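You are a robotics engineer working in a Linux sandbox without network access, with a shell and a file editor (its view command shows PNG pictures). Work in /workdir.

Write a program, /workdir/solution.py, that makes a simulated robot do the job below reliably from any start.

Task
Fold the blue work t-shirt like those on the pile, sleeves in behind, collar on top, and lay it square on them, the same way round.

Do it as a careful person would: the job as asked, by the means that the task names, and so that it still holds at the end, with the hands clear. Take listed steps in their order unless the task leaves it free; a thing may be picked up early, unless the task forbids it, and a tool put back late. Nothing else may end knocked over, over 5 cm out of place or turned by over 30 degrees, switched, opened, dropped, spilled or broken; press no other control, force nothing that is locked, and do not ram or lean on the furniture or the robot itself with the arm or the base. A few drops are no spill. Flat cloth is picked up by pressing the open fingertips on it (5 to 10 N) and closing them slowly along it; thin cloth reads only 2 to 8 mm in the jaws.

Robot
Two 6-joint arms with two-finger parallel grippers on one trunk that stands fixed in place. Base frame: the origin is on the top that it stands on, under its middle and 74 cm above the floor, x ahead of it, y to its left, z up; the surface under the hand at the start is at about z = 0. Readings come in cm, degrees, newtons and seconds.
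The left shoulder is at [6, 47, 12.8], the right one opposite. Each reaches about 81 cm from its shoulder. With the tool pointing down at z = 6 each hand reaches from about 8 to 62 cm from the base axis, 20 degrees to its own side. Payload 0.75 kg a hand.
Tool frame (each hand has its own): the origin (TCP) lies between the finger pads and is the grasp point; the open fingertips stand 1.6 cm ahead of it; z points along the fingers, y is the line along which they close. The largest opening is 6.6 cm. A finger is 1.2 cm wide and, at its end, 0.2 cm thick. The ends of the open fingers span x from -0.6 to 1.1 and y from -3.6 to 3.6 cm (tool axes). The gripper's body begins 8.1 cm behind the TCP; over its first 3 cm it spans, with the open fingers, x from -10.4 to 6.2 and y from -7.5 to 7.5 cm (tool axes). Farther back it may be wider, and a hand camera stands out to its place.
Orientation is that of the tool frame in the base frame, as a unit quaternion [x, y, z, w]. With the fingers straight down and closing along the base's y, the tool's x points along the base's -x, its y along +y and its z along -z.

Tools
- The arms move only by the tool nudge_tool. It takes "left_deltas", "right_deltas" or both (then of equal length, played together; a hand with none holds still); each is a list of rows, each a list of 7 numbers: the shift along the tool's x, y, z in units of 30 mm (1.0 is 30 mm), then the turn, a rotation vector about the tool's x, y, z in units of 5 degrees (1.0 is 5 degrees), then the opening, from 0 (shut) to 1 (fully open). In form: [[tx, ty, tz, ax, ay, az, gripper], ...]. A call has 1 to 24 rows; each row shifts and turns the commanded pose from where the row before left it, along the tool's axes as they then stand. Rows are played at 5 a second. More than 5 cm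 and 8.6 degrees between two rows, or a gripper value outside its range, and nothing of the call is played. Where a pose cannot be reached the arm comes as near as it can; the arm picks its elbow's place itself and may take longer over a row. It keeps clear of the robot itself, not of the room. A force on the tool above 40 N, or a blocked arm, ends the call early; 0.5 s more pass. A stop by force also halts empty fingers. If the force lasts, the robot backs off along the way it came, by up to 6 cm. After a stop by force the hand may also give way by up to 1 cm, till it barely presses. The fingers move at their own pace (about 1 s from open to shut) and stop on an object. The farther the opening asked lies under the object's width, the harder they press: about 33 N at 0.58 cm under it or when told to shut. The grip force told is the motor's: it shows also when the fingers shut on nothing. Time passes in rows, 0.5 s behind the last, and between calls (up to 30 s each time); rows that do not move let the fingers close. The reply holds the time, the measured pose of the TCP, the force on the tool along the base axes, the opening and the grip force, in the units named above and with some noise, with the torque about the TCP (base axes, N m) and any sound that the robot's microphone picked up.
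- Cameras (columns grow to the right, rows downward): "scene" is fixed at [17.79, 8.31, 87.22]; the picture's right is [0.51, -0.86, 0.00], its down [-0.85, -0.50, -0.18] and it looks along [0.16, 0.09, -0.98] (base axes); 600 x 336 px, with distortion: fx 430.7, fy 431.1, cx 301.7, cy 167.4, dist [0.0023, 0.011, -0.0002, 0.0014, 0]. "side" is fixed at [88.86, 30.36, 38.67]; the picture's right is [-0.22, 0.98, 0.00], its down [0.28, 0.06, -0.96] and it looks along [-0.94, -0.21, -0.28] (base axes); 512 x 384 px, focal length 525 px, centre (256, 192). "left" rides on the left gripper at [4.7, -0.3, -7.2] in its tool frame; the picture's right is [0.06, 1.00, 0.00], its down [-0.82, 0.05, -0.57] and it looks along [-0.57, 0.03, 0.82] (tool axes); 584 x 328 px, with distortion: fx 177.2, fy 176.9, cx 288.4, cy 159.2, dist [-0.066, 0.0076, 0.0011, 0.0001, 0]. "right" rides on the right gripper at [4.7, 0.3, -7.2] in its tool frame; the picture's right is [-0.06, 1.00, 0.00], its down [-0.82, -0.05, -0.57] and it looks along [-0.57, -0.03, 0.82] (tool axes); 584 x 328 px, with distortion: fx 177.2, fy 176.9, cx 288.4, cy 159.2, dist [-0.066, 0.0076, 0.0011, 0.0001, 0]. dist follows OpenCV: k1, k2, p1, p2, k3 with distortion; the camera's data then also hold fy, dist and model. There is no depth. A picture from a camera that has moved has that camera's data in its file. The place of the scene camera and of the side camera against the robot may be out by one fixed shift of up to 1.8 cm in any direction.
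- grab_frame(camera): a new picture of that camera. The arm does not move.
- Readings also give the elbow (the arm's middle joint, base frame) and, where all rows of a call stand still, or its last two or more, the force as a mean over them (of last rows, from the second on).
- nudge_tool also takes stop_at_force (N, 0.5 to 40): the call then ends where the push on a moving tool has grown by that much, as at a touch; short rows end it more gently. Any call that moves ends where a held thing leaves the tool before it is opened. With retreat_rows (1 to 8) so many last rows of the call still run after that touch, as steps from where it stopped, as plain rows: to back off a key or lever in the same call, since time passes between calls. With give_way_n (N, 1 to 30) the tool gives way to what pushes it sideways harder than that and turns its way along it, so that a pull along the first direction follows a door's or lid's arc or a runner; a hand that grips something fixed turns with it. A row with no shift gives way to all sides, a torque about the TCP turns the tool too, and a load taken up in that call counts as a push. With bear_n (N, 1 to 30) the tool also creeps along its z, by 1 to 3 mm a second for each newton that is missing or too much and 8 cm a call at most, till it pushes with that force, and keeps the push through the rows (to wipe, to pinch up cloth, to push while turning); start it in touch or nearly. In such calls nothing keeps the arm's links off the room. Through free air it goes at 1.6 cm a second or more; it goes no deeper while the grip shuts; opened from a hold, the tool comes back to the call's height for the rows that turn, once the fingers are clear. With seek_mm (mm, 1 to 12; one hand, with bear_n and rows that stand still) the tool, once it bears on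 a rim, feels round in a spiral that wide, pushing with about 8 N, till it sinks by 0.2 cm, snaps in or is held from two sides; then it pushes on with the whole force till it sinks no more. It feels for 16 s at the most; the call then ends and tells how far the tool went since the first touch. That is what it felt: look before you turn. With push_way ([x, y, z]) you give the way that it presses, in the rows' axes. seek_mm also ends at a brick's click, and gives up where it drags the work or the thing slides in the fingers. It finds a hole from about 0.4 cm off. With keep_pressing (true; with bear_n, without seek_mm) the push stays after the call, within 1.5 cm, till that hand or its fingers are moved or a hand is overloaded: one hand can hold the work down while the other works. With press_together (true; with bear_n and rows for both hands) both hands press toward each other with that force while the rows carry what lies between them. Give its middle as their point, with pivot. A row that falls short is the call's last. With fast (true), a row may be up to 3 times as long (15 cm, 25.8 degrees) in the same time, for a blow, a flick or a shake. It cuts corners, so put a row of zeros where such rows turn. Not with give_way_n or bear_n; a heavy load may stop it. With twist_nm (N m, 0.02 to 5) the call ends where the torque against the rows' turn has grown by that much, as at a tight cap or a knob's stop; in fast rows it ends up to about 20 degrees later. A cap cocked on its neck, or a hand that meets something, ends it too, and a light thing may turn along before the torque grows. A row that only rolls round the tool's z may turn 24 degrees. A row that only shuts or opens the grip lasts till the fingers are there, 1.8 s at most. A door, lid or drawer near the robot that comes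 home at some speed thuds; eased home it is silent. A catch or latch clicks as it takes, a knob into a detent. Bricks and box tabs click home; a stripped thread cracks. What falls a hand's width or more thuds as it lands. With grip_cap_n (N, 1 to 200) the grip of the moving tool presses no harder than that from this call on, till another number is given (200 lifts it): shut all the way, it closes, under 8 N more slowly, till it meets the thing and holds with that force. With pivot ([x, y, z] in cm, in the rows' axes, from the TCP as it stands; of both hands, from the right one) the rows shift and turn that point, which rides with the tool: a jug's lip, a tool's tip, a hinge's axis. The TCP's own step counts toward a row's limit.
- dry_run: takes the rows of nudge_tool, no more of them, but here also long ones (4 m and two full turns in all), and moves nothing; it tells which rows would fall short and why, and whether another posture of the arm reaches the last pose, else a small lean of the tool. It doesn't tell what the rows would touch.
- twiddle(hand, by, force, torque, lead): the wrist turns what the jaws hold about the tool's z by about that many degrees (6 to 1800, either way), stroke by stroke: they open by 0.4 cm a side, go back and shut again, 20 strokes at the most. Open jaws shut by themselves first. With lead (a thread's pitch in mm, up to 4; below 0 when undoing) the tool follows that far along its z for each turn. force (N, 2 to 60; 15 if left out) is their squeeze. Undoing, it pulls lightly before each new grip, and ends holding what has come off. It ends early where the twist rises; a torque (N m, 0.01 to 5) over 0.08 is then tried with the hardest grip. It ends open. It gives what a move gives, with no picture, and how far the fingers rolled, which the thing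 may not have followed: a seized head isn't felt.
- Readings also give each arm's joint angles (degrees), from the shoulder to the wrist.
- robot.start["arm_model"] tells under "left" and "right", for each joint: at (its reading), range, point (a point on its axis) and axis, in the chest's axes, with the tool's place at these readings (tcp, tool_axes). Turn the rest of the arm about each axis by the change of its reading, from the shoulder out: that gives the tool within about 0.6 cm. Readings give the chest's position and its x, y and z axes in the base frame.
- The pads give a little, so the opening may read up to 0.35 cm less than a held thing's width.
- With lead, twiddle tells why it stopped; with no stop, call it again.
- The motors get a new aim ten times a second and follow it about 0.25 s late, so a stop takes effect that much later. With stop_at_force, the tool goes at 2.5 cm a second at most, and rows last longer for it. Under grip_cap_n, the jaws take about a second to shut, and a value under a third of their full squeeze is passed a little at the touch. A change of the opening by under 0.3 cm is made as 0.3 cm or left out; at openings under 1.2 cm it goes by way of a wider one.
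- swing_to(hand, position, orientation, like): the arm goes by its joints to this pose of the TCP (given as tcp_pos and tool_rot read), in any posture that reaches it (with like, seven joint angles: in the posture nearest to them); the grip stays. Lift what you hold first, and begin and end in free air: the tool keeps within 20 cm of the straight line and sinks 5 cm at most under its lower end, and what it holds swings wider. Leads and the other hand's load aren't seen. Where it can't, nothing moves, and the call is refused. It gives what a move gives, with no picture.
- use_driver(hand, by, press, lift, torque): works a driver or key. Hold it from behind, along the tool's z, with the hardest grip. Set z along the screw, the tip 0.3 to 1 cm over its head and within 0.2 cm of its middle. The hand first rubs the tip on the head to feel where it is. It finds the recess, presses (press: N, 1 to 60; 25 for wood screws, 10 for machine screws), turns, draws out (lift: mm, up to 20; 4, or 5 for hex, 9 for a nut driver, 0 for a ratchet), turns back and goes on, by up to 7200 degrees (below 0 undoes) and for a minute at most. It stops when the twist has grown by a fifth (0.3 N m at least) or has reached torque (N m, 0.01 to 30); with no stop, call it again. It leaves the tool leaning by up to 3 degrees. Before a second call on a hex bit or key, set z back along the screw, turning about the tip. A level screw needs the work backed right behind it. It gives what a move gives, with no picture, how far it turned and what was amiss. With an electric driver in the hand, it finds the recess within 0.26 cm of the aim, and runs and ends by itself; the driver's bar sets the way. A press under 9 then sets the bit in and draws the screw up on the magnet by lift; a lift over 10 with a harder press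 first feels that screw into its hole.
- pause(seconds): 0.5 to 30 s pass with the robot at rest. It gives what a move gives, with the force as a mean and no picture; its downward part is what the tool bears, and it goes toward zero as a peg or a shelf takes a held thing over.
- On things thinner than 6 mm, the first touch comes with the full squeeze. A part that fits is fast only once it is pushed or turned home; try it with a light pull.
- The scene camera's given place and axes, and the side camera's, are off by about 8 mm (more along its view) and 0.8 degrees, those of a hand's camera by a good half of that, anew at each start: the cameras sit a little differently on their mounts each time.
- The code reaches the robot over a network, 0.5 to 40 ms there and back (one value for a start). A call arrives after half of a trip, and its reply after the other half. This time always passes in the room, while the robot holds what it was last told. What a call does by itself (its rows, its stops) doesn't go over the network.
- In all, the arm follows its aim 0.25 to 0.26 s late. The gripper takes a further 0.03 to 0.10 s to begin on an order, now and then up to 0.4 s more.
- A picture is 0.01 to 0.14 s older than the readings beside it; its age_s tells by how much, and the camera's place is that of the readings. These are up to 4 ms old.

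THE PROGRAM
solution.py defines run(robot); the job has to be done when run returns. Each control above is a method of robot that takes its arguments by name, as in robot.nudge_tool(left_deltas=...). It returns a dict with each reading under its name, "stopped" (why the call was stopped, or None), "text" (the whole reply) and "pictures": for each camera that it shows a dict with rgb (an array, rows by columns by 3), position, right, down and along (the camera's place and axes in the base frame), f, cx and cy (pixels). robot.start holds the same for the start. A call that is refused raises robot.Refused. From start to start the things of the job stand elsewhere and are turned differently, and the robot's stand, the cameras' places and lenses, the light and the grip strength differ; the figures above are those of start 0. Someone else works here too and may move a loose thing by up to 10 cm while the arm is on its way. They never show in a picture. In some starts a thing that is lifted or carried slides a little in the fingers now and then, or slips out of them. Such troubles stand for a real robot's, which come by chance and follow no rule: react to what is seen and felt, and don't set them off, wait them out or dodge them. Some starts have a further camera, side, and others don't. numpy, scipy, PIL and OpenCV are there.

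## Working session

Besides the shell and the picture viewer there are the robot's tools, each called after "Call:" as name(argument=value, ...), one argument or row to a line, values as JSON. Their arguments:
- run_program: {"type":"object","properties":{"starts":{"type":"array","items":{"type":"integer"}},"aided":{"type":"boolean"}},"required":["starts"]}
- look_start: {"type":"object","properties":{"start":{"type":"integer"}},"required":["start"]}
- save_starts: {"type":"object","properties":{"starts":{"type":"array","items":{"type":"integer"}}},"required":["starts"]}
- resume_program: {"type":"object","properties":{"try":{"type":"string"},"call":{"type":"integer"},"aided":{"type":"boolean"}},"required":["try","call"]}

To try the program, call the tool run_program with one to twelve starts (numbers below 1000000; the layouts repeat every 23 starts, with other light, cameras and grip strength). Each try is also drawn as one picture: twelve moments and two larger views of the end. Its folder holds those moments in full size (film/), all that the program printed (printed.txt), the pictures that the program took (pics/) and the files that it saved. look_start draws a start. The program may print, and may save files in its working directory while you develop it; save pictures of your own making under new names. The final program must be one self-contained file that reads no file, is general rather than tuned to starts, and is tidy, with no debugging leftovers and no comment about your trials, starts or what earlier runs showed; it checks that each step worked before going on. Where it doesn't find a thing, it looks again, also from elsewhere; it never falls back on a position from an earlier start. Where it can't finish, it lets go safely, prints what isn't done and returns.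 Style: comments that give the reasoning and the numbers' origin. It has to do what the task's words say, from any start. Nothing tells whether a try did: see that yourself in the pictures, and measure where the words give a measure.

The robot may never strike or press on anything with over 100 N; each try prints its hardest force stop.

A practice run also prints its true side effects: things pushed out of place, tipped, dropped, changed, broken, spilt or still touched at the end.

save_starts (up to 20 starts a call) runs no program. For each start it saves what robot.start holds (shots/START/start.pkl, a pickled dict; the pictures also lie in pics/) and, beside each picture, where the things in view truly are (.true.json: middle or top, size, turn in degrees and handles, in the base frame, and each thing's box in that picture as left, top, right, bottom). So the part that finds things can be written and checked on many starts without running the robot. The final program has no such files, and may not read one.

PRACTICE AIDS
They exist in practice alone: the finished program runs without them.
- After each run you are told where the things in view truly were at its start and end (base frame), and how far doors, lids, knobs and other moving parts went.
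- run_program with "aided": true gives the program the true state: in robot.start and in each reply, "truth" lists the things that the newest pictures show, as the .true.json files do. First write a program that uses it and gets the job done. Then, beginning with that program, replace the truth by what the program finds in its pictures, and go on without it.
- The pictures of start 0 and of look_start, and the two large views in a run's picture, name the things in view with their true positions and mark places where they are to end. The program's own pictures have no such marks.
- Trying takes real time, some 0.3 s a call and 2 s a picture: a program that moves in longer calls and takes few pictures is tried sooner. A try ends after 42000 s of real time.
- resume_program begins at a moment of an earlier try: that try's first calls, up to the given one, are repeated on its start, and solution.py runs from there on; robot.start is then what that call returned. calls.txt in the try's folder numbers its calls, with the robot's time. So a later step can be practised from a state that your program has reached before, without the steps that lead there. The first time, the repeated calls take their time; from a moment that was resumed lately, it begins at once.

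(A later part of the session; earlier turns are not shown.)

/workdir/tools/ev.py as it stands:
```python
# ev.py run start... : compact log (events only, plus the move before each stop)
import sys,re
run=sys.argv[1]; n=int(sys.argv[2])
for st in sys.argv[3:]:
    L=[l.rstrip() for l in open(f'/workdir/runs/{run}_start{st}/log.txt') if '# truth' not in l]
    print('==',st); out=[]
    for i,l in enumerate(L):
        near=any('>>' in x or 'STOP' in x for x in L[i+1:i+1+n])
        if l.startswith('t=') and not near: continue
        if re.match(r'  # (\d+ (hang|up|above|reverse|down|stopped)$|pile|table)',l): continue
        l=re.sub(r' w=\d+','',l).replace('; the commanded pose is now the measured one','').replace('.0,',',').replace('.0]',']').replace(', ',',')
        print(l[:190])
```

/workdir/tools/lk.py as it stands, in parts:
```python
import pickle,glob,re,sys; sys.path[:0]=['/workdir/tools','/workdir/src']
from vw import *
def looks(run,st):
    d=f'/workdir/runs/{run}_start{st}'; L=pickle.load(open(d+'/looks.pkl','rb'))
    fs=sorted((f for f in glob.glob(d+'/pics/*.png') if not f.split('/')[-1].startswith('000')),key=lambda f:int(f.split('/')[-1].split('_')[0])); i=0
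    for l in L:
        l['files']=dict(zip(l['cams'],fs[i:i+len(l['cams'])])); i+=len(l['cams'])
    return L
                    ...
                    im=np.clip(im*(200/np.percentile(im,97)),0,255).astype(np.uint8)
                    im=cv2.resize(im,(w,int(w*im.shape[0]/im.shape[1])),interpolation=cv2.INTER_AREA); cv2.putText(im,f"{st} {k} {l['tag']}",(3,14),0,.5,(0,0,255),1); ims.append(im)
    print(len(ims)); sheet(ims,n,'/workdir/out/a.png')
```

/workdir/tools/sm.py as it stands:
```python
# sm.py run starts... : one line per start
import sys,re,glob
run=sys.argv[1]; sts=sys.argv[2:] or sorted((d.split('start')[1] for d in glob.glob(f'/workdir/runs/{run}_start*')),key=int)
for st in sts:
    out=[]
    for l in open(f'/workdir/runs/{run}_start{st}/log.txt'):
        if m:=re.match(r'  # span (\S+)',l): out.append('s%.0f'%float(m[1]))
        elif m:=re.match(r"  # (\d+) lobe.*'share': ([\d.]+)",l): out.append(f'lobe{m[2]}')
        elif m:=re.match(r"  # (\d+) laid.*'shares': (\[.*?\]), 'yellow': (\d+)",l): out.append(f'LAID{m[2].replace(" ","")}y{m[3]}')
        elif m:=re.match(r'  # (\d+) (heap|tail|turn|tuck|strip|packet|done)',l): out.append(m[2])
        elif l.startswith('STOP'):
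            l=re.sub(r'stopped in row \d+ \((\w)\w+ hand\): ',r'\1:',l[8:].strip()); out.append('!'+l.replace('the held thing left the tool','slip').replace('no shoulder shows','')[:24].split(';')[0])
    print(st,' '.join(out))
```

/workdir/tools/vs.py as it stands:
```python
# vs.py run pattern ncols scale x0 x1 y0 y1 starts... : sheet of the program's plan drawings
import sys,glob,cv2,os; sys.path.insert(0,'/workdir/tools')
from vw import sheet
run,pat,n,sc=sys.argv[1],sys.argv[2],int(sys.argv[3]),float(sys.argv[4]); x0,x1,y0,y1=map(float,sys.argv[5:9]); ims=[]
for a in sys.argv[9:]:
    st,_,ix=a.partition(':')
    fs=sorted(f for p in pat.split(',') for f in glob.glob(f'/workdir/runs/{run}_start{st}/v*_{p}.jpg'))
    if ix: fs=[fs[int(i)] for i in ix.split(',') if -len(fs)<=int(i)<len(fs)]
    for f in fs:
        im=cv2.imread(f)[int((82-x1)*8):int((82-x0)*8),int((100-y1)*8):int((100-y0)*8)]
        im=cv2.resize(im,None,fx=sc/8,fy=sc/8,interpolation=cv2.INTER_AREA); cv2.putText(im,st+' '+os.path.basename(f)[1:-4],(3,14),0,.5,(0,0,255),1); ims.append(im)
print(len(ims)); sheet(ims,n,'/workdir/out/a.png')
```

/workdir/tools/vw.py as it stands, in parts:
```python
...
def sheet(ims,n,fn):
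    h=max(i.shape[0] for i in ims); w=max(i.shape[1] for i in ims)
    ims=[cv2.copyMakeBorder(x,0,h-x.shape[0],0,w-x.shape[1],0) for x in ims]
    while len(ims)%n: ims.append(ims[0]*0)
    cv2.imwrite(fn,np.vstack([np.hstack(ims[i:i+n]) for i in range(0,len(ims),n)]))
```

Call:
run_program(
  starts=[0,1,2,3,4,5,7,9,10,14,16,19],
  aided=true,
)

```text
start 0: the program ran to its end; ended at 144 s after 80 calls; force stops 0; side effects: none; picture: runs/013_start0/film.png
truly, at the start (base frame, cm): blue work t-shirt middle [41.1, 7.0, 4.4], its own corners (two of the hem, then the upper outer ends) [[38.7, 0.5, 0.1], [48.7, 18.9, 0.8], [49.0, 8.7, 0.1], [46.2, 5.9, 0.1]], the middle of its top edge [50.9, 9.6, 0.1], 14% lying open; folded blue t-shirt middle [36.8, 60.7, 4.9], turned 93.0 degrees; folded blue t-shirt middle [35.8, 59.5, 2.9], turned 94.0 degrees; folded blue t-shirt middle [36.2, 60.4, 0.9], turned 92.0 degrees
truly, at the end (base frame, cm): blue work t-shirt middle [40.5, -3.2, -0.6], its own corners (two of the hem, then the upper outer ends) [[53.0, 15.0, 0.6], [18.9, 19.7, 1.2], [15.9, -25.8, 1.3], [62.2, -10.5, -17.5]], the middle of its top edge [46.0, -30.7, 0.2], 71% lying open; folded blue t-shirt middle [36.8, 60.7, 4.9], turned 93.0 degrees; folded blue t-shirt middle [35.8, 59.5, 2.9], turned 94.0 degrees; folded blue t-shirt middle [36.2, 60.4, 0.9], turned 92.0 degrees

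start 1: the program ran to its end; ended at 186 s after 107 calls; force stops 0; side effects: tee pile was pushed out of place; work tee is still touched; picture: runs/013_start1/film.png
truly, at the start (base frame, cm): blue work t-shirt middle [34.8, -17.4, 4.4], its own corners (two of the hem, then the upper outer ends) [[36.8, -24.1, 0.1], [34.0, -3.2, 0.8], [40.3, -11.4, 0.1], [39.7, -15.3, 0.1]], the middle of its top edge [41.3, -9.6, 0.1], 14% lying open; folded blue t-shirt middle [33.1, 23.7, 4.9], turned 82.0 degrees; folded blue t-shirt middle [31.9, 23.9, 2.9], turned 84.0 degrees; folded blue t-shirt middle [32.6, 24.4, 0.9], turned 81.0 degrees
truly, at the end (base frame, cm): blue work t-shirt middle [46.0, -5.0, 1.3], its own corners (two of the hem, then the upper outer ends) [[49.4, -42.0, 6.1], [30.4, -14.9, 0.6], [53.2, 27.5, 1.3], [28.6, -13.9, 0.8]], the middle of its top edge [45.7, 17.3, 0.2], 39% lying open; folded blue t-shirt middle [40.7, 54.0, 4.9], turned 89.0 degrees; folded blue t-shirt middle [38.8, 53.5, 2.9], turned 89.0 degrees; folded blue t-shirt middle [39.4, 54.4, 0.9], turned 87.0 degrees

start 2: the program ran to its end; ended at 194 s after 121 calls; force stops 0; side effects: tee pile was pushed out of place; picture: runs/013_start2/film.png
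truly, at the start (base frame, cm): blue work t-shirt middle [21.3, 22.8, 4.4], its own corners (two of the hem, then the upper outer ends) [[23.9, 29.3, 0.1], [13.4, 11.1, 0.9], [13.3, 21.4, 0.1], [16.2, 24.1, 0.1]], the middle of its top edge [11.5, 20.5, 0.1], 14% lying open; folded blue t-shirt middle [30.1, -15.1, 4.9], turned -106.0 degrees; folded blue t-shirt middle [31.2, -14.7, 2.9], turned -105.0 degrees; folded blue t-shirt middle [30.5, -14.8, 0.9], turned -108.0 degrees
truly, at the end (base frame, cm): blue work t-shirt middle [25.1, 4.5, 0.7], its own corners (two of the hem, then the upper outer ends) [[20.5, -32.9, 0.2], [49.2, -22.3, 0.2], [43.2, 31.2, 0.1], [20.6, 7.0, 0.7]], the middle of its top edge [7.6, 29.5, 1.4], 73% lying open; folded blue t-shirt middle [40.9, -53.5, 4.9], turned -89.0 degrees; folded blue t-shirt middle [41.6, -52.7, 2.9], turned -88.0 degrees; folded blue t-shirt middle [41.3, -53.6, 0.9], turned -91.0 degrees

start 3: the program ran to its end; ended at 215 s after 139 calls; force stops 3, the hardest at 90 N; side effects: tee pile was pushed out of place; picture: runs/013_start3/film.png
truly, at the start (base frame, cm): blue work t-shirt middle [23.5, 16.2, 4.4], its own corners (two of the hem, then the upper outer ends) [[25.0, 23.0, 0.1], [17.5, 3.4, 0.9], [15.8, 13.5, 0.1], [18.2, 16.6, 0.1]], the middle of its top edge [14.2, 12.4, 0.1], 14% lying open; folded blue t-shirt middle [31.0, -23.1, 4.9], turned -101.0 degrees; folded blue t-shirt middle [32.1, -23.2, 2.9], turned -100.0 degrees; folded blue t-shirt middle [31.4, -23.4, 0.9], turned -102.0 degrees
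truly, at the end (base frame, cm): blue work t-shirt middle [33.6, -23.4, 6.7], its own corners (two of the hem, then the upper outer ends) [[44.3, -13.2, 6.4], [31.5, -34.3, 3.4], [40.6, -31.7, 6.0], [48.3, -15.3, 4.8]], the middle of its top edge [46.9, -35.9, 1.9], 33% lying open

start 4: the program ran to its end; ended at 211 s after 117 calls; force stops 0; side effects: work tee is still touched; picture: runs/013_start4/film.png
truly, at the start (base frame, cm): blue work t-shirt middle [40.3, 4.9, 4.4], its own corners (two of the hem, then the upper outer ends) [[41.0, -2.0, 0.1], [41.9, 18.9, 0.8], [46.7, 9.9, 0.1], [45.4, 6.1, 0.1]], the middle of its top edge [48.0, 11.4, 0.1], 14% lying open; folded blue t-shirt middle [37.0, 54.0, 4.9], turned 95.0 degrees; folded blue t-shirt middle [36.0, 52.6, 2.9], turned 96.0 degrees
truly, at the end (base frame, cm): blue work t-shirt middle [44.9, -2.2, 1.3], its own corners (two of the hem, then the upper outer ends) [[53.5, -42.6, 3.8], [29.1, -19.9, 1.6], [32.1, 24.9, 1.3], [35.6, -1.0, 0.1]], the middle of its top edge [50.5, 23.9, 3.5], 41% lying open; folded blue t-shirt middle [37.0, 54.0, 4.9], turned 95.0 degrees; folded blue t-shirt middle [36.0, 52.6, 2.9], turned 96.0 degrees; folded blue t-shirt middle [36.5, 53.6, 0.9], turned 93.0 degrees

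start 5: the program ran to its end; ended at 203 s after 116 calls; force stops 0; side effects: none; picture: runs/013_start5/film.png
truly, at the start (base frame, cm): blue work t-shirt middle [39.6, -20.9, 4.4], its own corners (two of the hem, then the upper outer ends) [[37.7, -27.6, 0.1], [46.3, -8.4, 0.8], [47.4, -18.6, 0.1], [44.8, -21.6, 0.1]], the middle of its top edge [49.1, -17.6, 0.1], 14% lying open; folded blue t-shirt middle [31.1, 20.2, 4.9], turned 78.0 degrees; folded blue t-shirt middle [30.0, 20.1, 2.9], turned 79.0 degrees; folded blue t-shirt middle [30.7, 20.3, 0.9], turned 76.0 degrees
truly, at the end (base frame, cm): blue work t-shirt middle [29.4, 19.2, 6.2], its own corners (two of the hem, then the upper outer ends) [[12.7, 9.0, 6.2], [25.2, 33.7, 5.1], [21.4, 32.8, 6.4], [14.6, 9.8, 6.9]], the middle of its top edge [11.3, 24.9, 7.9], 37% lying open

start 7: the program ran to its end; ended at 175 s after 111 calls; force stops 0; side effects: tee pile was pushed out of place; picture: runs/013_start7/film.png
truly, at the start (base frame, cm): blue work t-shirt middle [35.7, -14.6, 4.4], its own corners (two of the hem, then the upper outer ends) [[37.1, -21.4, 0.1], [35.9, -0.4, 0.8], [41.6, -9.0, 0.1], [40.7, -12.8, 0.1]], the middle of its top edge [42.7, -7.3, 0.1], 14% lying open; folded blue t-shirt middle [35.5, 34.5, 4.9], turned 102.0 degrees; folded blue t-shirt middle [34.7, 33.7, 2.9], turned 103.0 degrees; folded blue t-shirt middle [35.1, 34.1, 0.9], turned 100.0 degrees
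truly, at the end (base frame, cm): blue work t-shirt middle [24.3, 0.6, 1.2], its own corners (two of the hem, then the upper outer ends) [[52.4, -21.5, 1.1], [16.4, -37.1, 1.9], [30.5, 4.9, 0.7], [28.6, 25.1, 0.2]], the middle of its top edge [7.1, 24.6, 1.5], 59% lying open; folded blue t-shirt middle [40.7, 53.3, 4.9], turned 88.0 degrees; folded blue t-shirt middle [38.9, 52.8, 2.9], turned 89.0 degrees; folded blue t-shirt middle [39.5, 53.5, 0.9], turned 87.0 degrees

start 9: the program ran to its end; ended at 181 s after 104 calls; force stops 0; side effects: tee pile was pushed out of place; picture: runs/013_start9/film.png
truly, at the start (base frame, cm): blue work t-shirt middle [36.6, -12.4, 4.4], its own corners (two of the hem, then the upper outer ends) [[37.0, -19.4, 0.1], [39.0, 1.5, 0.8], [43.3, -7.8, 0.1], [41.8, -11.5, 0.1]], the middle of its top edge [44.7, -6.3, 0.1], 14% lying open; folded blue t-shirt middle [30.0, 20.6, 4.9], turned 73.0 degrees; folded blue t-shirt middle [28.9, 20.1, 2.9], turned 74.0 degrees; folded blue t-shirt middle [29.7, 20.3, 0.9], turned 72.0 degrees
truly, at the end (base frame, cm): blue work t-shirt middle [34.4, -14.3, 2.5], its own corners (two of the hem, then the upper outer ends) [[35.1, -29.3, 5.2], [40.0, -10.7, 0.2], [27.1, -15.2, 0.1], [38.7, 0.3, 0.8]], the middle of its top edge [42.4, -20.7, 3.2], 21% lying open; folded blue t-shirt middle [40.7, 55.2, 4.9], turned 85.0 degrees; folded blue t-shirt middle [38.8, 54.5, 2.9], turned 87.0 degrees; folded blue t-shirt middle [39.5, 55.3, 0.9], turned 85.0 degrees

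start 10: the program ran to its end; ended at 100 s after 60 calls; force stops 0; side effects: tee pile was pushed out of place; picture: runs/013_start10/film.png
truly, at the start (base frame, cm): blue work t-shirt middle [39.1, -16.7, 4.4], its own corners (two of the hem, then the upper outer ends) [[37.4, -23.5, 0.1], [45.5, -4.1, 0.9], [46.9, -14.3, 0.1], [44.3, -17.3, 0.1]], the middle of its top edge [48.6, -13.3, 0.1], 14% lying open; folded blue t-shirt middle [35.8, 28.4, 4.9], turned 88.0 degrees; folded blue t-shirt middle [34.5, 27.9, 2.9], turned 89.0 degrees; folded blue t-shirt middle [35.2, 28.8, 0.9], turned 86.0 degrees
truly, at the end (base frame, cm): blue work t-shirt middle [34.9, -7.4, 0.5], its own corners (two of the hem, then the upper outer ends) [[50.8, 24.3, 0.2], [22.5, 27.9, 0.2], [31.5, -25.8, 0.4], [62.4, -23.2, -2.7]], the middle of its top edge [28.0, -35.6, 0.2], 77% lying open; folded blue t-shirt middle [40.4, 54.1, 4.9], turned 91.0 degrees; folded blue t-shirt middle [38.7, 53.1, 2.9], turned 92.0 degrees; folded blue t-shirt middle [39.0, 54.0, 0.9], turned 89.0 degrees

start 14: the program ran to its end; ended at 231 s after 152 calls; force stops 0; side effects: none; picture: runs/013_start14/film.png
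truly, at the start (base frame, cm): blue work t-shirt middle [22.0, 23.3, 4.4], its own corners (two of the hem, then the upper outer ends) [[22.9, 30.2, 0.1], [17.1, 10.1, 0.8], [14.6, 20.0, 0.1], [16.7, 23.3, 0.1]], the middle of its top edge [13.0, 18.7, 0.1], 14% lying open; folded blue t-shirt middle [28.6, -18.3, 4.9], turned -93.0 degrees; folded blue t-shirt middle [29.8, -18.0, 2.9], turned -92.0 degrees; folded blue t-shirt middle [29.2, -18.9, 0.9], turned -95.0 degrees
truly, at the end (base frame, cm): blue work t-shirt middle [30.2, -20.3, 6.3], its own corners (two of the hem, then the upper outer ends) [[42.4, -7.2, 6.1], [39.7, -36.0, 0.5], [41.8, -33.9, 6.3], [41.7, -8.8, 7.1]], the middle of its top edge [44.0, -21.6, 7.0], 35% lying open

start 16: the program ran to its end; ended at 171 s after 103 calls; force stops 0; side effects: work tee is still touched; picture: runs/013_start16/film.png
truly, at the start (base frame, cm): blue work t-shirt middle [35.9, 14.9, 4.4], its own corners (two of the hem, then the upper outer ends) [[36.8, 7.9, 0.1], [37.2, 28.9, 0.8], [42.2, 20.0, 0.1], [41.0, 16.2, 0.1]], the middle of its top edge [43.4, 21.6, 0.1], 14% lying open; folded blue t-shirt middle [36.4, 63.4, 4.9], turned 89.0 degrees; folded blue t-shirt middle [35.3, 62.7, 2.9], turned 91.0 degrees
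truly, at the end (base frame, cm): blue work t-shirt middle [45.9, -5.3, 1.4], its own corners (two of the hem, then the upper outer ends) [[26.9, 11.6, 0.2], [52.1, 31.9, 4.2], [40.7, -4.5, 0.1], [36.8, -33.3, 0.1]], the middle of its top edge [54.9, -30.8, 0.2], 42% lying open; folded blue t-shirt middle [35.3, 62.7, 2.9], turned 91.0 degrees; folded blue t-shirt middle [36.4, 63.4, 4.9], turned 89.0 degrees; folded blue t-shirt middle [35.7, 63.7, 0.9], turned 88.0 degrees

start 19: the program ran to its end; ended at 193 s after 109 calls; force stops 1, the hardest at 47 N; side effects: tee pile was pushed out of place; work tee is still touched; picture: runs/013_start19/film.png
truly, at the start (base frame, cm): blue work t-shirt middle [23.8, 19.5, 4.4], its own corners (two of the hem, then the upper outer ends) [[27.2, 25.6, 0.1], [14.3, 9.0, 0.8], [15.7, 19.2, 0.1], [18.9, 21.5, 0.1]], the middle of its top edge [13.8, 18.6, 0.1], 14% lying open; folded blue t-shirt middle [27.6, -17.6, 4.9], turned -92.0 degrees; folded blue t-shirt middle [28.9, -17.0, 2.9], turned -91.0 degrees; folded blue t-shirt middle [28.3, -18.0, 0.9], turned -93.0 degrees
truly, at the end (base frame, cm): blue work t-shirt middle [43.8, 2.7, 1.8], its own corners (two of the hem, then the upper outer ends) [[40.7, 12.7, 1.2], [52.7, 38.3, 6.8], [35.5, -4.8, 1.8], [36.2, -18.8, 0.1]], the middle of its top edge [44.9, -22.4, 2.4], 33% lying open; folded blue t-shirt middle [42.1, -53.4, 4.9], turned -86.0 degrees; folded blue t-shirt middle [42.4, -52.4, 2.9], turned -85.0 degrees; folded blue t-shirt middle [41.9, -53.2, 0.9], turned -88.0 degrees
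```

```bash
cd /workdir; python3 tools/sm.py 013; python3 tools/vs.py 013 laid,strip,packet,done 6 2.7 -5 70 -50 50 0:-2,-1 10:-2,-1 3:-5,-4,-3,-2,-1 5:-5,-4,-3,-2,-1 14:-5,-4,-3,-2,-1 2 7
```

```text
0 heap tail s75 lobe0.66 s40 !no cloth where it should tail s74 lobe0.79 s52 LAID[0.91,0.98]y9 tuck LAID[0.74,0.77]y0 !the first side is not fo
1 heap tail s75 lobe0.76 s46 lobe0.84 !r:slip tail s75 lobe0.55 s50 LAID[0.0,0.48]y0 LAID[0.0,0.62]y0 heap tail s76 lobe0.82 !dev cap fold
2 heap !l:slip heap tail s76 lobe0.58 s67 lobe0.23 s46 lobe0.59 s62 LAID[0.6,0.76]y0 LAID[0.79,0.72]y0 heap tail s75 lobe0.7 s58 LAID[0.88,0.78]y0 LAID[0.79,0.98]y0 !dev cap fold
3 heap tail s74 lobe0.98 s56 LAID[0.97,0.96]y12 tuck LAID[1.0,0.92]y2 tuck strip packet done !push r:the force on the  !push r:the force on the  !push r:the force on the 
4 heap tail s69 lobe0.44 s42 lobe0.62 s65 lobe0.22 s73 heap !the pinch is empty LAID[0.82,0.34]y0 LAID[0.53,0.82]y0 heap !the pinch is empty LAID[0.76,0.16]y0 LAID[0.5,0.8]y0 heap !a row fell short LAID[0.74,0.1]y0 LAID[0.5,0.82]y0 heap tail s74 lobe0.22 !dev cap fold
5 heap tail s75 lobe0.98 s59 LAID[1.0,0.98]y12 tuck LAID[1.0,1.0]y13 tuck strip packet done
7 heap tail !the tail is out of reach heap tail !the tail is out of reach heap tail s76 lobe0.55 s46 lobe0.84 s70 lobe0.32 s70 LAID[0.82,0.6]y0 LAID[0.5,1.0]y0 !dev cap fold
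9 heap tail !the tail is out of reach heap tail !the tail is out of reach heap tail s75 lobe0.96 s60 LAID[0.71,0.94]y0 LAID[0.59,0.93]y0 heap !the pinch is empty LAID[0.74,0.94]y0 LAID[0.53,0.93]y0 heap tail !the tail is out of reach !dev cap fold
10 heap tail s75 lobe0.97 s59 LAID[0.97,0.98]y13 tuck LAID[1.0,0.96]y12 !the first side is not fo
14 heap tail s75 lobe0.98 s59 LAID[1.0,0.92]y12 tuck LAID[1.0,1.0]y9 tuck strip packet done
16 heap tail s75 lobe0.52 s51 LAID[0.0,0.63]y0 LAID[0.0,0.52]y0 heap tail !r:slip tail s75 lobe0.88 s55 LAID[0.76,1.0]y0 LAID[0.68,0.7]y0 heap tail s75 lobe0.46 !dev cap fold
19 heap tail s75 lobe0.65 s65 lobe0.88 !the pinch is empty !r:the force on the tool  tail s74 lobe0.67 s45 lobe0.89 s66 lobe0.92 !dev cap fold
22
```

View /workdir/out/a.png

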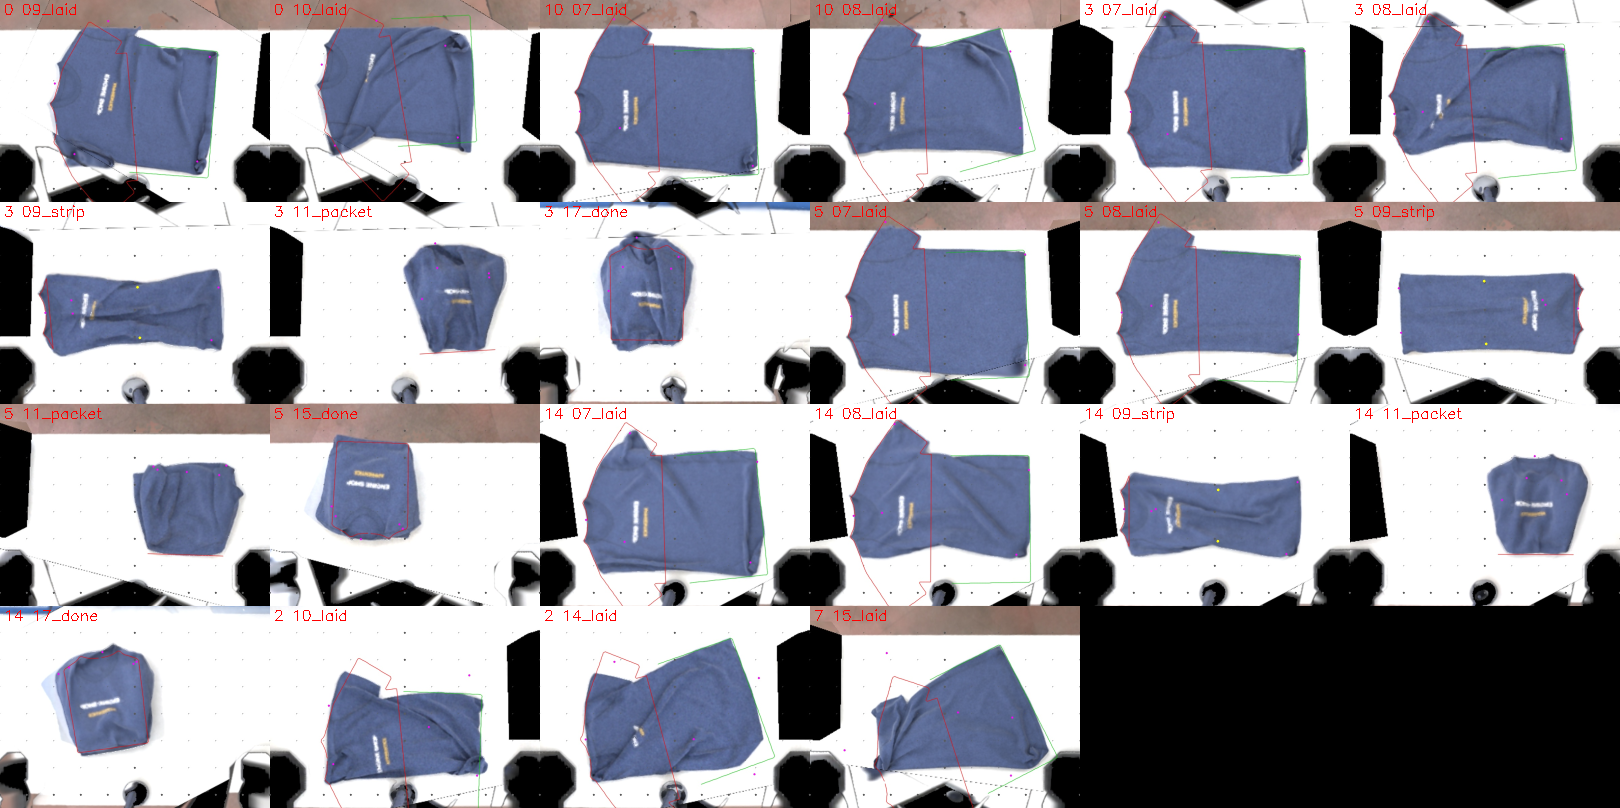

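```bash
cd /workdir; python3 - <<'E'
import sys; sys.path[:0]=['tools','src']
from lk import *
ims=[]
for st in ('5','14','3'):
    L=looks('013',st); k0=[k for k,l in enumerate(L) if l['tag']=='strip'][0]
    for k,l in enumerate(L):
        if k>k0 and l['tag'] in ('hang','above','down','packet','done'):
            for c in ('side','scene'):
                if c in l['files'] and not (c=='scene' and 'side' in l['files']):
                    im=cv2.imread(l['files'][c]); im=np.clip(im*(220/np.percentile(im,97)),0,255).astype(np.uint8); im=cv2.resize(im,(400,int(400*im.shape[0]/im.shape[1])),interpolation=cv2.INTER_AREA)
                    im=cv2.copyMakeBorder(im,0,300-im.shape[0],0,0,0); cv2.putText(im,f"{st} {k} {l['tag']}",(3,14),0,.5,(0,0,255),1); ims.append(im)
sheet(ims,5,'out/a.png')
E
for s in 5 14 3; do grep -E "# [0-9]+ (laid|strip|packet|done)" runs/013_start$s/log.txt | sed "s/'//g; s/shares.*near/near/; s/, /,/g" | cut -c1-200; done; python3 tools/ev.py 013 1 3 | tail -12
```

```text
  # 7 laid {pose: [27.49,36.27,0.97],turns: [2.89,2.24],length: 66.73,near: [-19.3,-20.3,-22.0,-22.5,-23.2],far: [24.4,23.9,23.5]} area 3014 dots []
  # 8 laid {pose: [28.79,36.12,-1.85],turns: [1.66,-1.61],length: 67.26,near: [-15.5,-14.0,-13.1,-12.9,-13.1],far: [24.5,24.1,23.7]} area 2567 dots []
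  # 9 strip {share: 1.0,left: [-13.6,-13.2,-13.4,-14.1,-14.7],right: [16.3,14.6,13.9,13.8,14.2]} area 1856 dots [[17.3,-0.5],[40.5,0.2]]
  # 11 packet {pose: [14.06,-18.8,88.21],left: [-14.9,-18.0,-19.2],right: [15.3,18.4,20.0],length: [34.2,33.9,32.7]} area 1156 dots []
  # 15 done {pile: [37.93,12.43,87.93]} area 1221 dots []
  # 7 laid {pose: [26.19,33.97,3.34],turns: [1.86,5.77],length: 66.22,near: [-19.6,-19.6,-20.1,-21.7,-23.5],far: [23.1,23.5,23.2]} area 2846 dots []
  # 8 laid {pose: [27.87,34.99,-0.43],turns: [-0.41,0.66],length: 66.56,near: [-15.0,-13.5,-10.1,-13.1,-14.6],far: [23.8,23.4,23.4]} area 2491 dots []
  # 9 strip {share: 1.0,left: [-16.6,-15.3,-12.7,-15.1,-16.7],right: [13.8,12.0,10.4,11.0,11.9]} area 1744 dots [[19.1,-1.2],[38.1,-1.3]]
  # 11 packet {pose: [14.15,-18.9,89.64],left: [-13.1,-15.9,-19.0],right: [13.3,15.5,17.8],length: [35.8,35.7,36.0]} area 1098 dots []
  # 17 done {pile: [34.84,10.51,-81.82]} area 1171 dots []
  # 7 laid {pose: [28.5,32.66,0.18],turns: [4.2,2.21],length: 66.74,near: [-20.7,-20.7,-21.0,-22.0,-23.1],far: [24.8,24.5,23.3]} area 3049 dots []
  # 8 laid {pose: [27.2,34.71,2.65],turns: [4.54,5.66],length: 66.5,near: [-15.0,-12.4,-11.5,-13.0,-15.2],far: [23.4,22.6,23.1]} area 2489 dots []
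  # 9 strip {share: 0.96,left: [-15.7,-13.3,-12.5,-13.7,-15.5],right: [14.5,12.9,10.9,11.1,12.8]} area 1702 dots [[19.5,-2.0],[38.3,-1.1]]
  # 11 packet {pose: [14.38,-19.55,93.22],left: [-11.7,-15.2,-19.6],right: [10.6,13.1,16.2],length: [38.2,39.5,40.0]} area 1138 dots []
  # 17 done {pile: [36.41,10.1,-90.7]} area 1164 dots []
   clipped N [59,0.7,46.9] [58.4,0.1,46.5]
  # 17 done {'pile': [36.41,10.1,-90.7]} area 1164 dots []
  # 18 end
t=191.9 n=7 P[53,34.4,2.3,17.2] t0 e[0.5,-0,5] F[-6,2,0] o6.59
    >> ['stopped in row 7 (right hand): the force on the tool passed its limit at 90 N (the readings are from after the stop)']
STOPPED push stopped in row 7 (right hand): the force on the tool passed its limit at 90 N (the readings are from after the stop)
t=198.4 n=10 P[53,35.5,2.3,16.4] t0 e[0.3,0.1,5] F[-9,3,0] o6.59
    >> ['stopped in row 10 (right hand): the force on the tool passed its limit at 66 N (the readings are from after the stop)']
STOPPED push stopped in row 10 (right hand): the force on the tool passed its limit at 66 N (the readings are from after the stop)
t=205.0 n=10 P[53.5,35.4,2.3,15.1] t0 e[0.6,-0.1,4.9] F[-8,1,0] o6.59
    >> ['stopped in row 10 (right hand): the force on the tool passed its limit at 74 N (the readings are from after the stop)']
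STOPPED push stopped in row 10 (right hand): the force on the tool passed its limit at 74 N (the readings are from after the stop)
```

View /workdir/out/a.png

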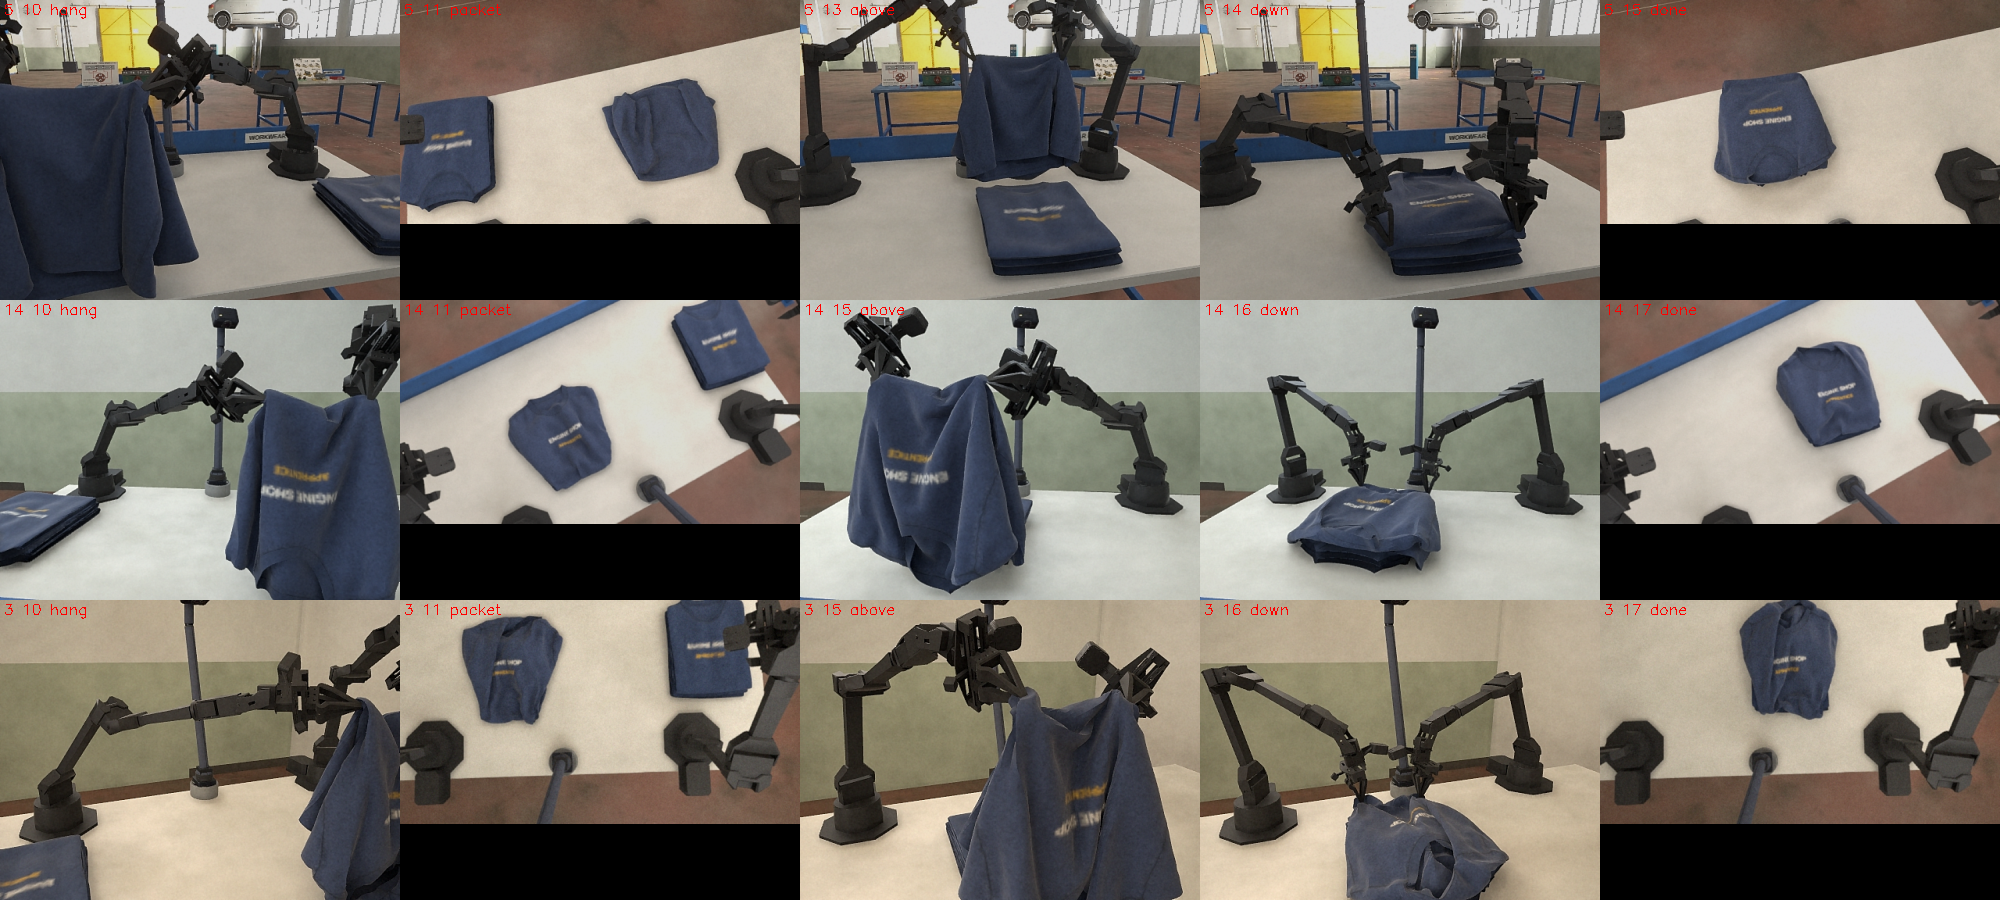

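```bash
cd /workdir; ls old old/src_010; grep -n "def " old/src_010/job.py; sed -n '/def fold_sides/,$p' old/src_010/job.py | grep -v DBG | cut -c1-230 | head -120; for r in 006 007 008 009 010; do echo $r $(ls runs/${r}_start*/v*jpg 2>/dev/null | sed 's/.*_\([a-z0-9]*\).jpg/\1/' | sort | uniq -c | tr -s ' \n' ' '); done
```

```text
old:
src_010
src_012

old/src_010:
__pycache__
arms.py
dbg.py
job.py
motion.py
sight.py
vision.py
xlib.py
7:def protrusions(plan):
17:def inward(plan, tip):
20:def extreme(plan, direction, around=None, radius=None):
29:def at_tip(tip, into):
33:    def __init__(s, robot):
37:    def views(s, hands=BOTH):
54:    def look(s, hands=BOTH, hanging=False):
57:    def survey(s):
69:    def see_pile(s, guess, top=PILE_TOP):
77:    def push_pile(s, shift, turn, lengthwise):
94:    def slide_pile(s, goal, tolerance, top=PILE_TOP):
113:    def make_room(s):
118:    def pair(s, x, y, z, span):
121:    def stretch(s, x, y, z, span, step, most):
131:    def take_corner(s, attempt):
148:    def take_tail(s, holder):
161:    def take_shoulder(s, span):
182:    def lay(s, span, ends):
190:    def far_side(s, plan):
196:    def flip(s, top, hem):
207:    def fold_over(s, plan, top, hem):
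229:    def fold_sides(s):
252:    def find_strip(s, plan, collar):
259:    def pull_aside(s):
267:    def stack(s):
280:        def pair(middle, z, turn):
282:        def over(from_collar, z):
298:def run(robot):
    def fold_sides(s):
        s.middle = min(0., s.pile[1] - 51)
        for attempt in range(2):
            s.take_corner(attempt)
            span = s.take_tail(N)
            if span > 66:
                span = s.take_shoulder(span)
            s.lay(span, [11, 7])
            face_up = None
            for flips in range(4):
                plan = s.look()
                (top, top_share), (hem, hem_share) = s.far_side(plan)
                _, yellow = plan.ink(plan.distance < -2)
                if min(top_share, hem_share) < .35:
                    break
                if face_up is False and flips:
                    return s.fold_over(plan, top, hem)
                face_up = bool(face_up) or len(yellow) > 2 * PX**2
                s.flip(top, hem)
                face_up = not face_up
        raise Stopped('the shirt does not lie flat')

    def find_strip(s, plan, collar):
        pose = plan.search(STRIP.points, STRIP.normals, range(-15, 31, 5), (np.zeros(2), np.array(collar), 20))
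        pose, share = plan.fit(STRIP.points, STRIP.normals, pose)
        top, top_share = plan.fit_near(STRIP, pose, 0, 4, 20)
        return pose, top

    def pull_aside(s):
        a = s.arms
        pose, _ = s.find_strip(s.look(), [20, 32])
        grip = spot(pose, 0, LENGTH - 3)
        a.pinch({N: (*grip, pose[2])})
        a.go({N: [max(grip[0], 34), grip[1] - 10, 2.5, None, 0]}, {N: [37, -7 - (LENGTH - 3), 2.5]}, step=3.5)
        a.release([N])

    def stack(s):
        a = s.arms
        toward = s.square > 0
        s.slide_pile(np.array([36. if toward else 29.5, 11., s.square]), 2.)
        views = s.see_pile(s.pile)
        _, top = s.find_strip(Plan(views, s.table, pile=s.pile), [26, -7])
        u, v = ((11.8, 5.2), (10, 5.5), (12.5, 4.8))[ST % 3]
        sides = {P: -1, N: 1} if toward else {P: 1, N: -1}
        picks = {h: spot(top, sides[h] * u, v) for h in BOTH}
        a.pinch({h: (*picks[h], top[2] + 90 * (ST % 3 < 2)) for h in BOTH}, gap=.6)
        held = angle(picks[P] - picks[N]) % 360
        twist = {h: a.pose[h][3] for h in BOTH}
        final = 90 + wrap(s.pile[2] - s.square)
        def pair(middle, z, turn):
            return {h: [*(middle + SIGN[h] * (u + .3) * heading(turn)), z, twist[h] + wrap(turn - held), 0] for h in BOTH}
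        def over(from_collar, z):
            return pair(spot(s.pile, 0, from_collar - FOLDED_LENGTH / 2), PILE_TOP + z, final)
        middle, hang = (picks[P] + picks[N]) / 2, LENGTH - v
        hem = 2 * FOLDED_LENGTH - LENGTH + 1
        a.go(pair(middle, 10, held), pair(middle - [0, 4], 36, held), pair(np.array([24, -6]), 62, held + wrap(final - held) / 3), pair(np.array([26, -2]), 66, final), {'rows': 2}, step=4.5)
        a.go(over(hem, hang + .5), {'rows': 4}, step=3)
        a.go(over(FOLDED_LENGTH, FOLDED_LENGTH - v + 1), step=3.5)
        a.go(over(v + 3, 5.5), over(v, 3), step=3.5)
        a.release(BOTH)
        plan = Plan(s.views(), s.table, PILE_TOP + 1)

def run(robot):
    job = Job(robot)
    try:
        job.survey()
        job.make_room()
        job.fold_sides()
        job.pull_aside()
        job.stack()
        job.slide_pile(job.home, 1.8, PILE_TOP + 1)
    except Stopped as why:
        print('Not done:', why)
006
007
008
009
010 1 done 3 handed 14 heap 12 laid 8 lobe 4 over 4 strip 12 tail
```

```bash
cd /workdir; sed -n '/def flip/,/def fold_sides/p' old/src_010/job.py | grep -v DBG | cut -c1-230; ls runs/010_start*/v*done.jpg; python3 tools/vs.py 010 over,strip,done 5 3 -5 70 -75 50 $(ls -d runs/010_start* | sed 's/.*start//'); cp out/a.png out/b.png; python3 - <<'E'
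import sys,glob; sys.path[:0]=['/workdir/tools','/workdir/src']
from lk import *
st=glob.glob('/workdir/runs/010_start*/v*done.jpg')[0].split('start')[1].split('/')[0]
ims=[]
for k,l in enumerate(looks('010',st)):
    if l['tag'] in ('hang','up','above','reverse','down','done','end'):
        c='side' if 'side' in l['files'] else 'scene'
        im=cv2.imread(l['files'][c]); im=np.clip(im*(220/np.percentile(im,97)),0,255).astype(np.uint8); im=cv2.resize(im,(375,281),interpolation=cv2.INTER_AREA); cv2.putText(im,f"{st} {k} {l['tag']}",(3,14),0,.5,(0,0,255),1); ims.append(im)
sheet(ims[-5:],5,'/workdir/out/a.png'); a,b=cv2.imread('/workdir/out/a.png'),cv2.imread('/workdir/out/b.png'); w=max(a.shape[1],b.shape[1])
cv2.imwrite('/workdir/out/a.png',np.vstack([cv2.copyMakeBorder(x,0,0,0,w-x.shape[1],0) for x in (b,a)]))
E
```

```text
    def flip(s, top, hem):
        a = s.arms
        spots = {P: (*spot(top, FOLD_TOP[0], FOLD_TOP[1] + INSET), top[2]), N: (*spot(hem, HALF_FOLDED, LENGTH - INSET), hem[2])}
        if not all(can_pinch(h, np.array(spots[h][:2])) for h in BOTH):
            raise Stopped('the fold line is out of reach')
        a.pinch(spots)
        span = np.linalg.norm(a.pose[P][:2] - a.pose[N][:2])
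        way = s.pair(50, s.middle, 52, span)
        a.go({h: [None, None, 14, None, 0] for h in BOTH}, {h: way[h][:3] + [0, 0] for h in BOTH}, step=6)
        s.lay(s.stretch(50, s.middle, 52, span, 2.5, 62), [5.5, 11.5])

    def fold_over(s, plan, top, hem):
        a = s.arms
        near = [plan.fit_near(STRIP, pose, -HALF_FOLDED, v, 12)[0] for pose, v in ((top, 14), (hem, LENGTH - 10))]
        ends = [spot(near[0], HALF_FOLDED, 14), spot(near[1], HALF_FOLDED, LENGTH - 10)]
        along = unit(ends[0] - ends[1])
        across = np.array([along[1], -along[0]])
        sleeve, _ = plan.fit_near(SHIRT, top, 28, 12, 14)
        picks = {P: spot(sleeve, *((33.5, 17.5) if ST % 4 < 2 else (29, 14.5))), N: spot(hem, HALF_BODY - INSET, LENGTH - INSET)}
        if picks[P][0] > np.nan_to_num(s.table[0], nan=99) - 3:
            picks[P] = spot(sleeve, 28, 14)
        a.pinch({P: (*picks[P], sleeve[2] + 90), N: (*picks[N], hem[2] + 90)})
        ways = []
        for turn in np.radians(np.linspace(15, 180, 12)):
            way = {}
            for h, p in picks.items():
                radius = (p - ends[0]) @ across
                way[h] = [*(p - radius * across * (1 - np.cos(turn))), 1.5 + 1.2 * turn / np.pi + .75 * radius * np.sin(turn), None, 0]
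            ways.append(way)
        a.go(*ways, step=4.9)
        a.release(BOTH)

    def fold_sides(s):
runs/010_start3/v19_done.jpg
9
```

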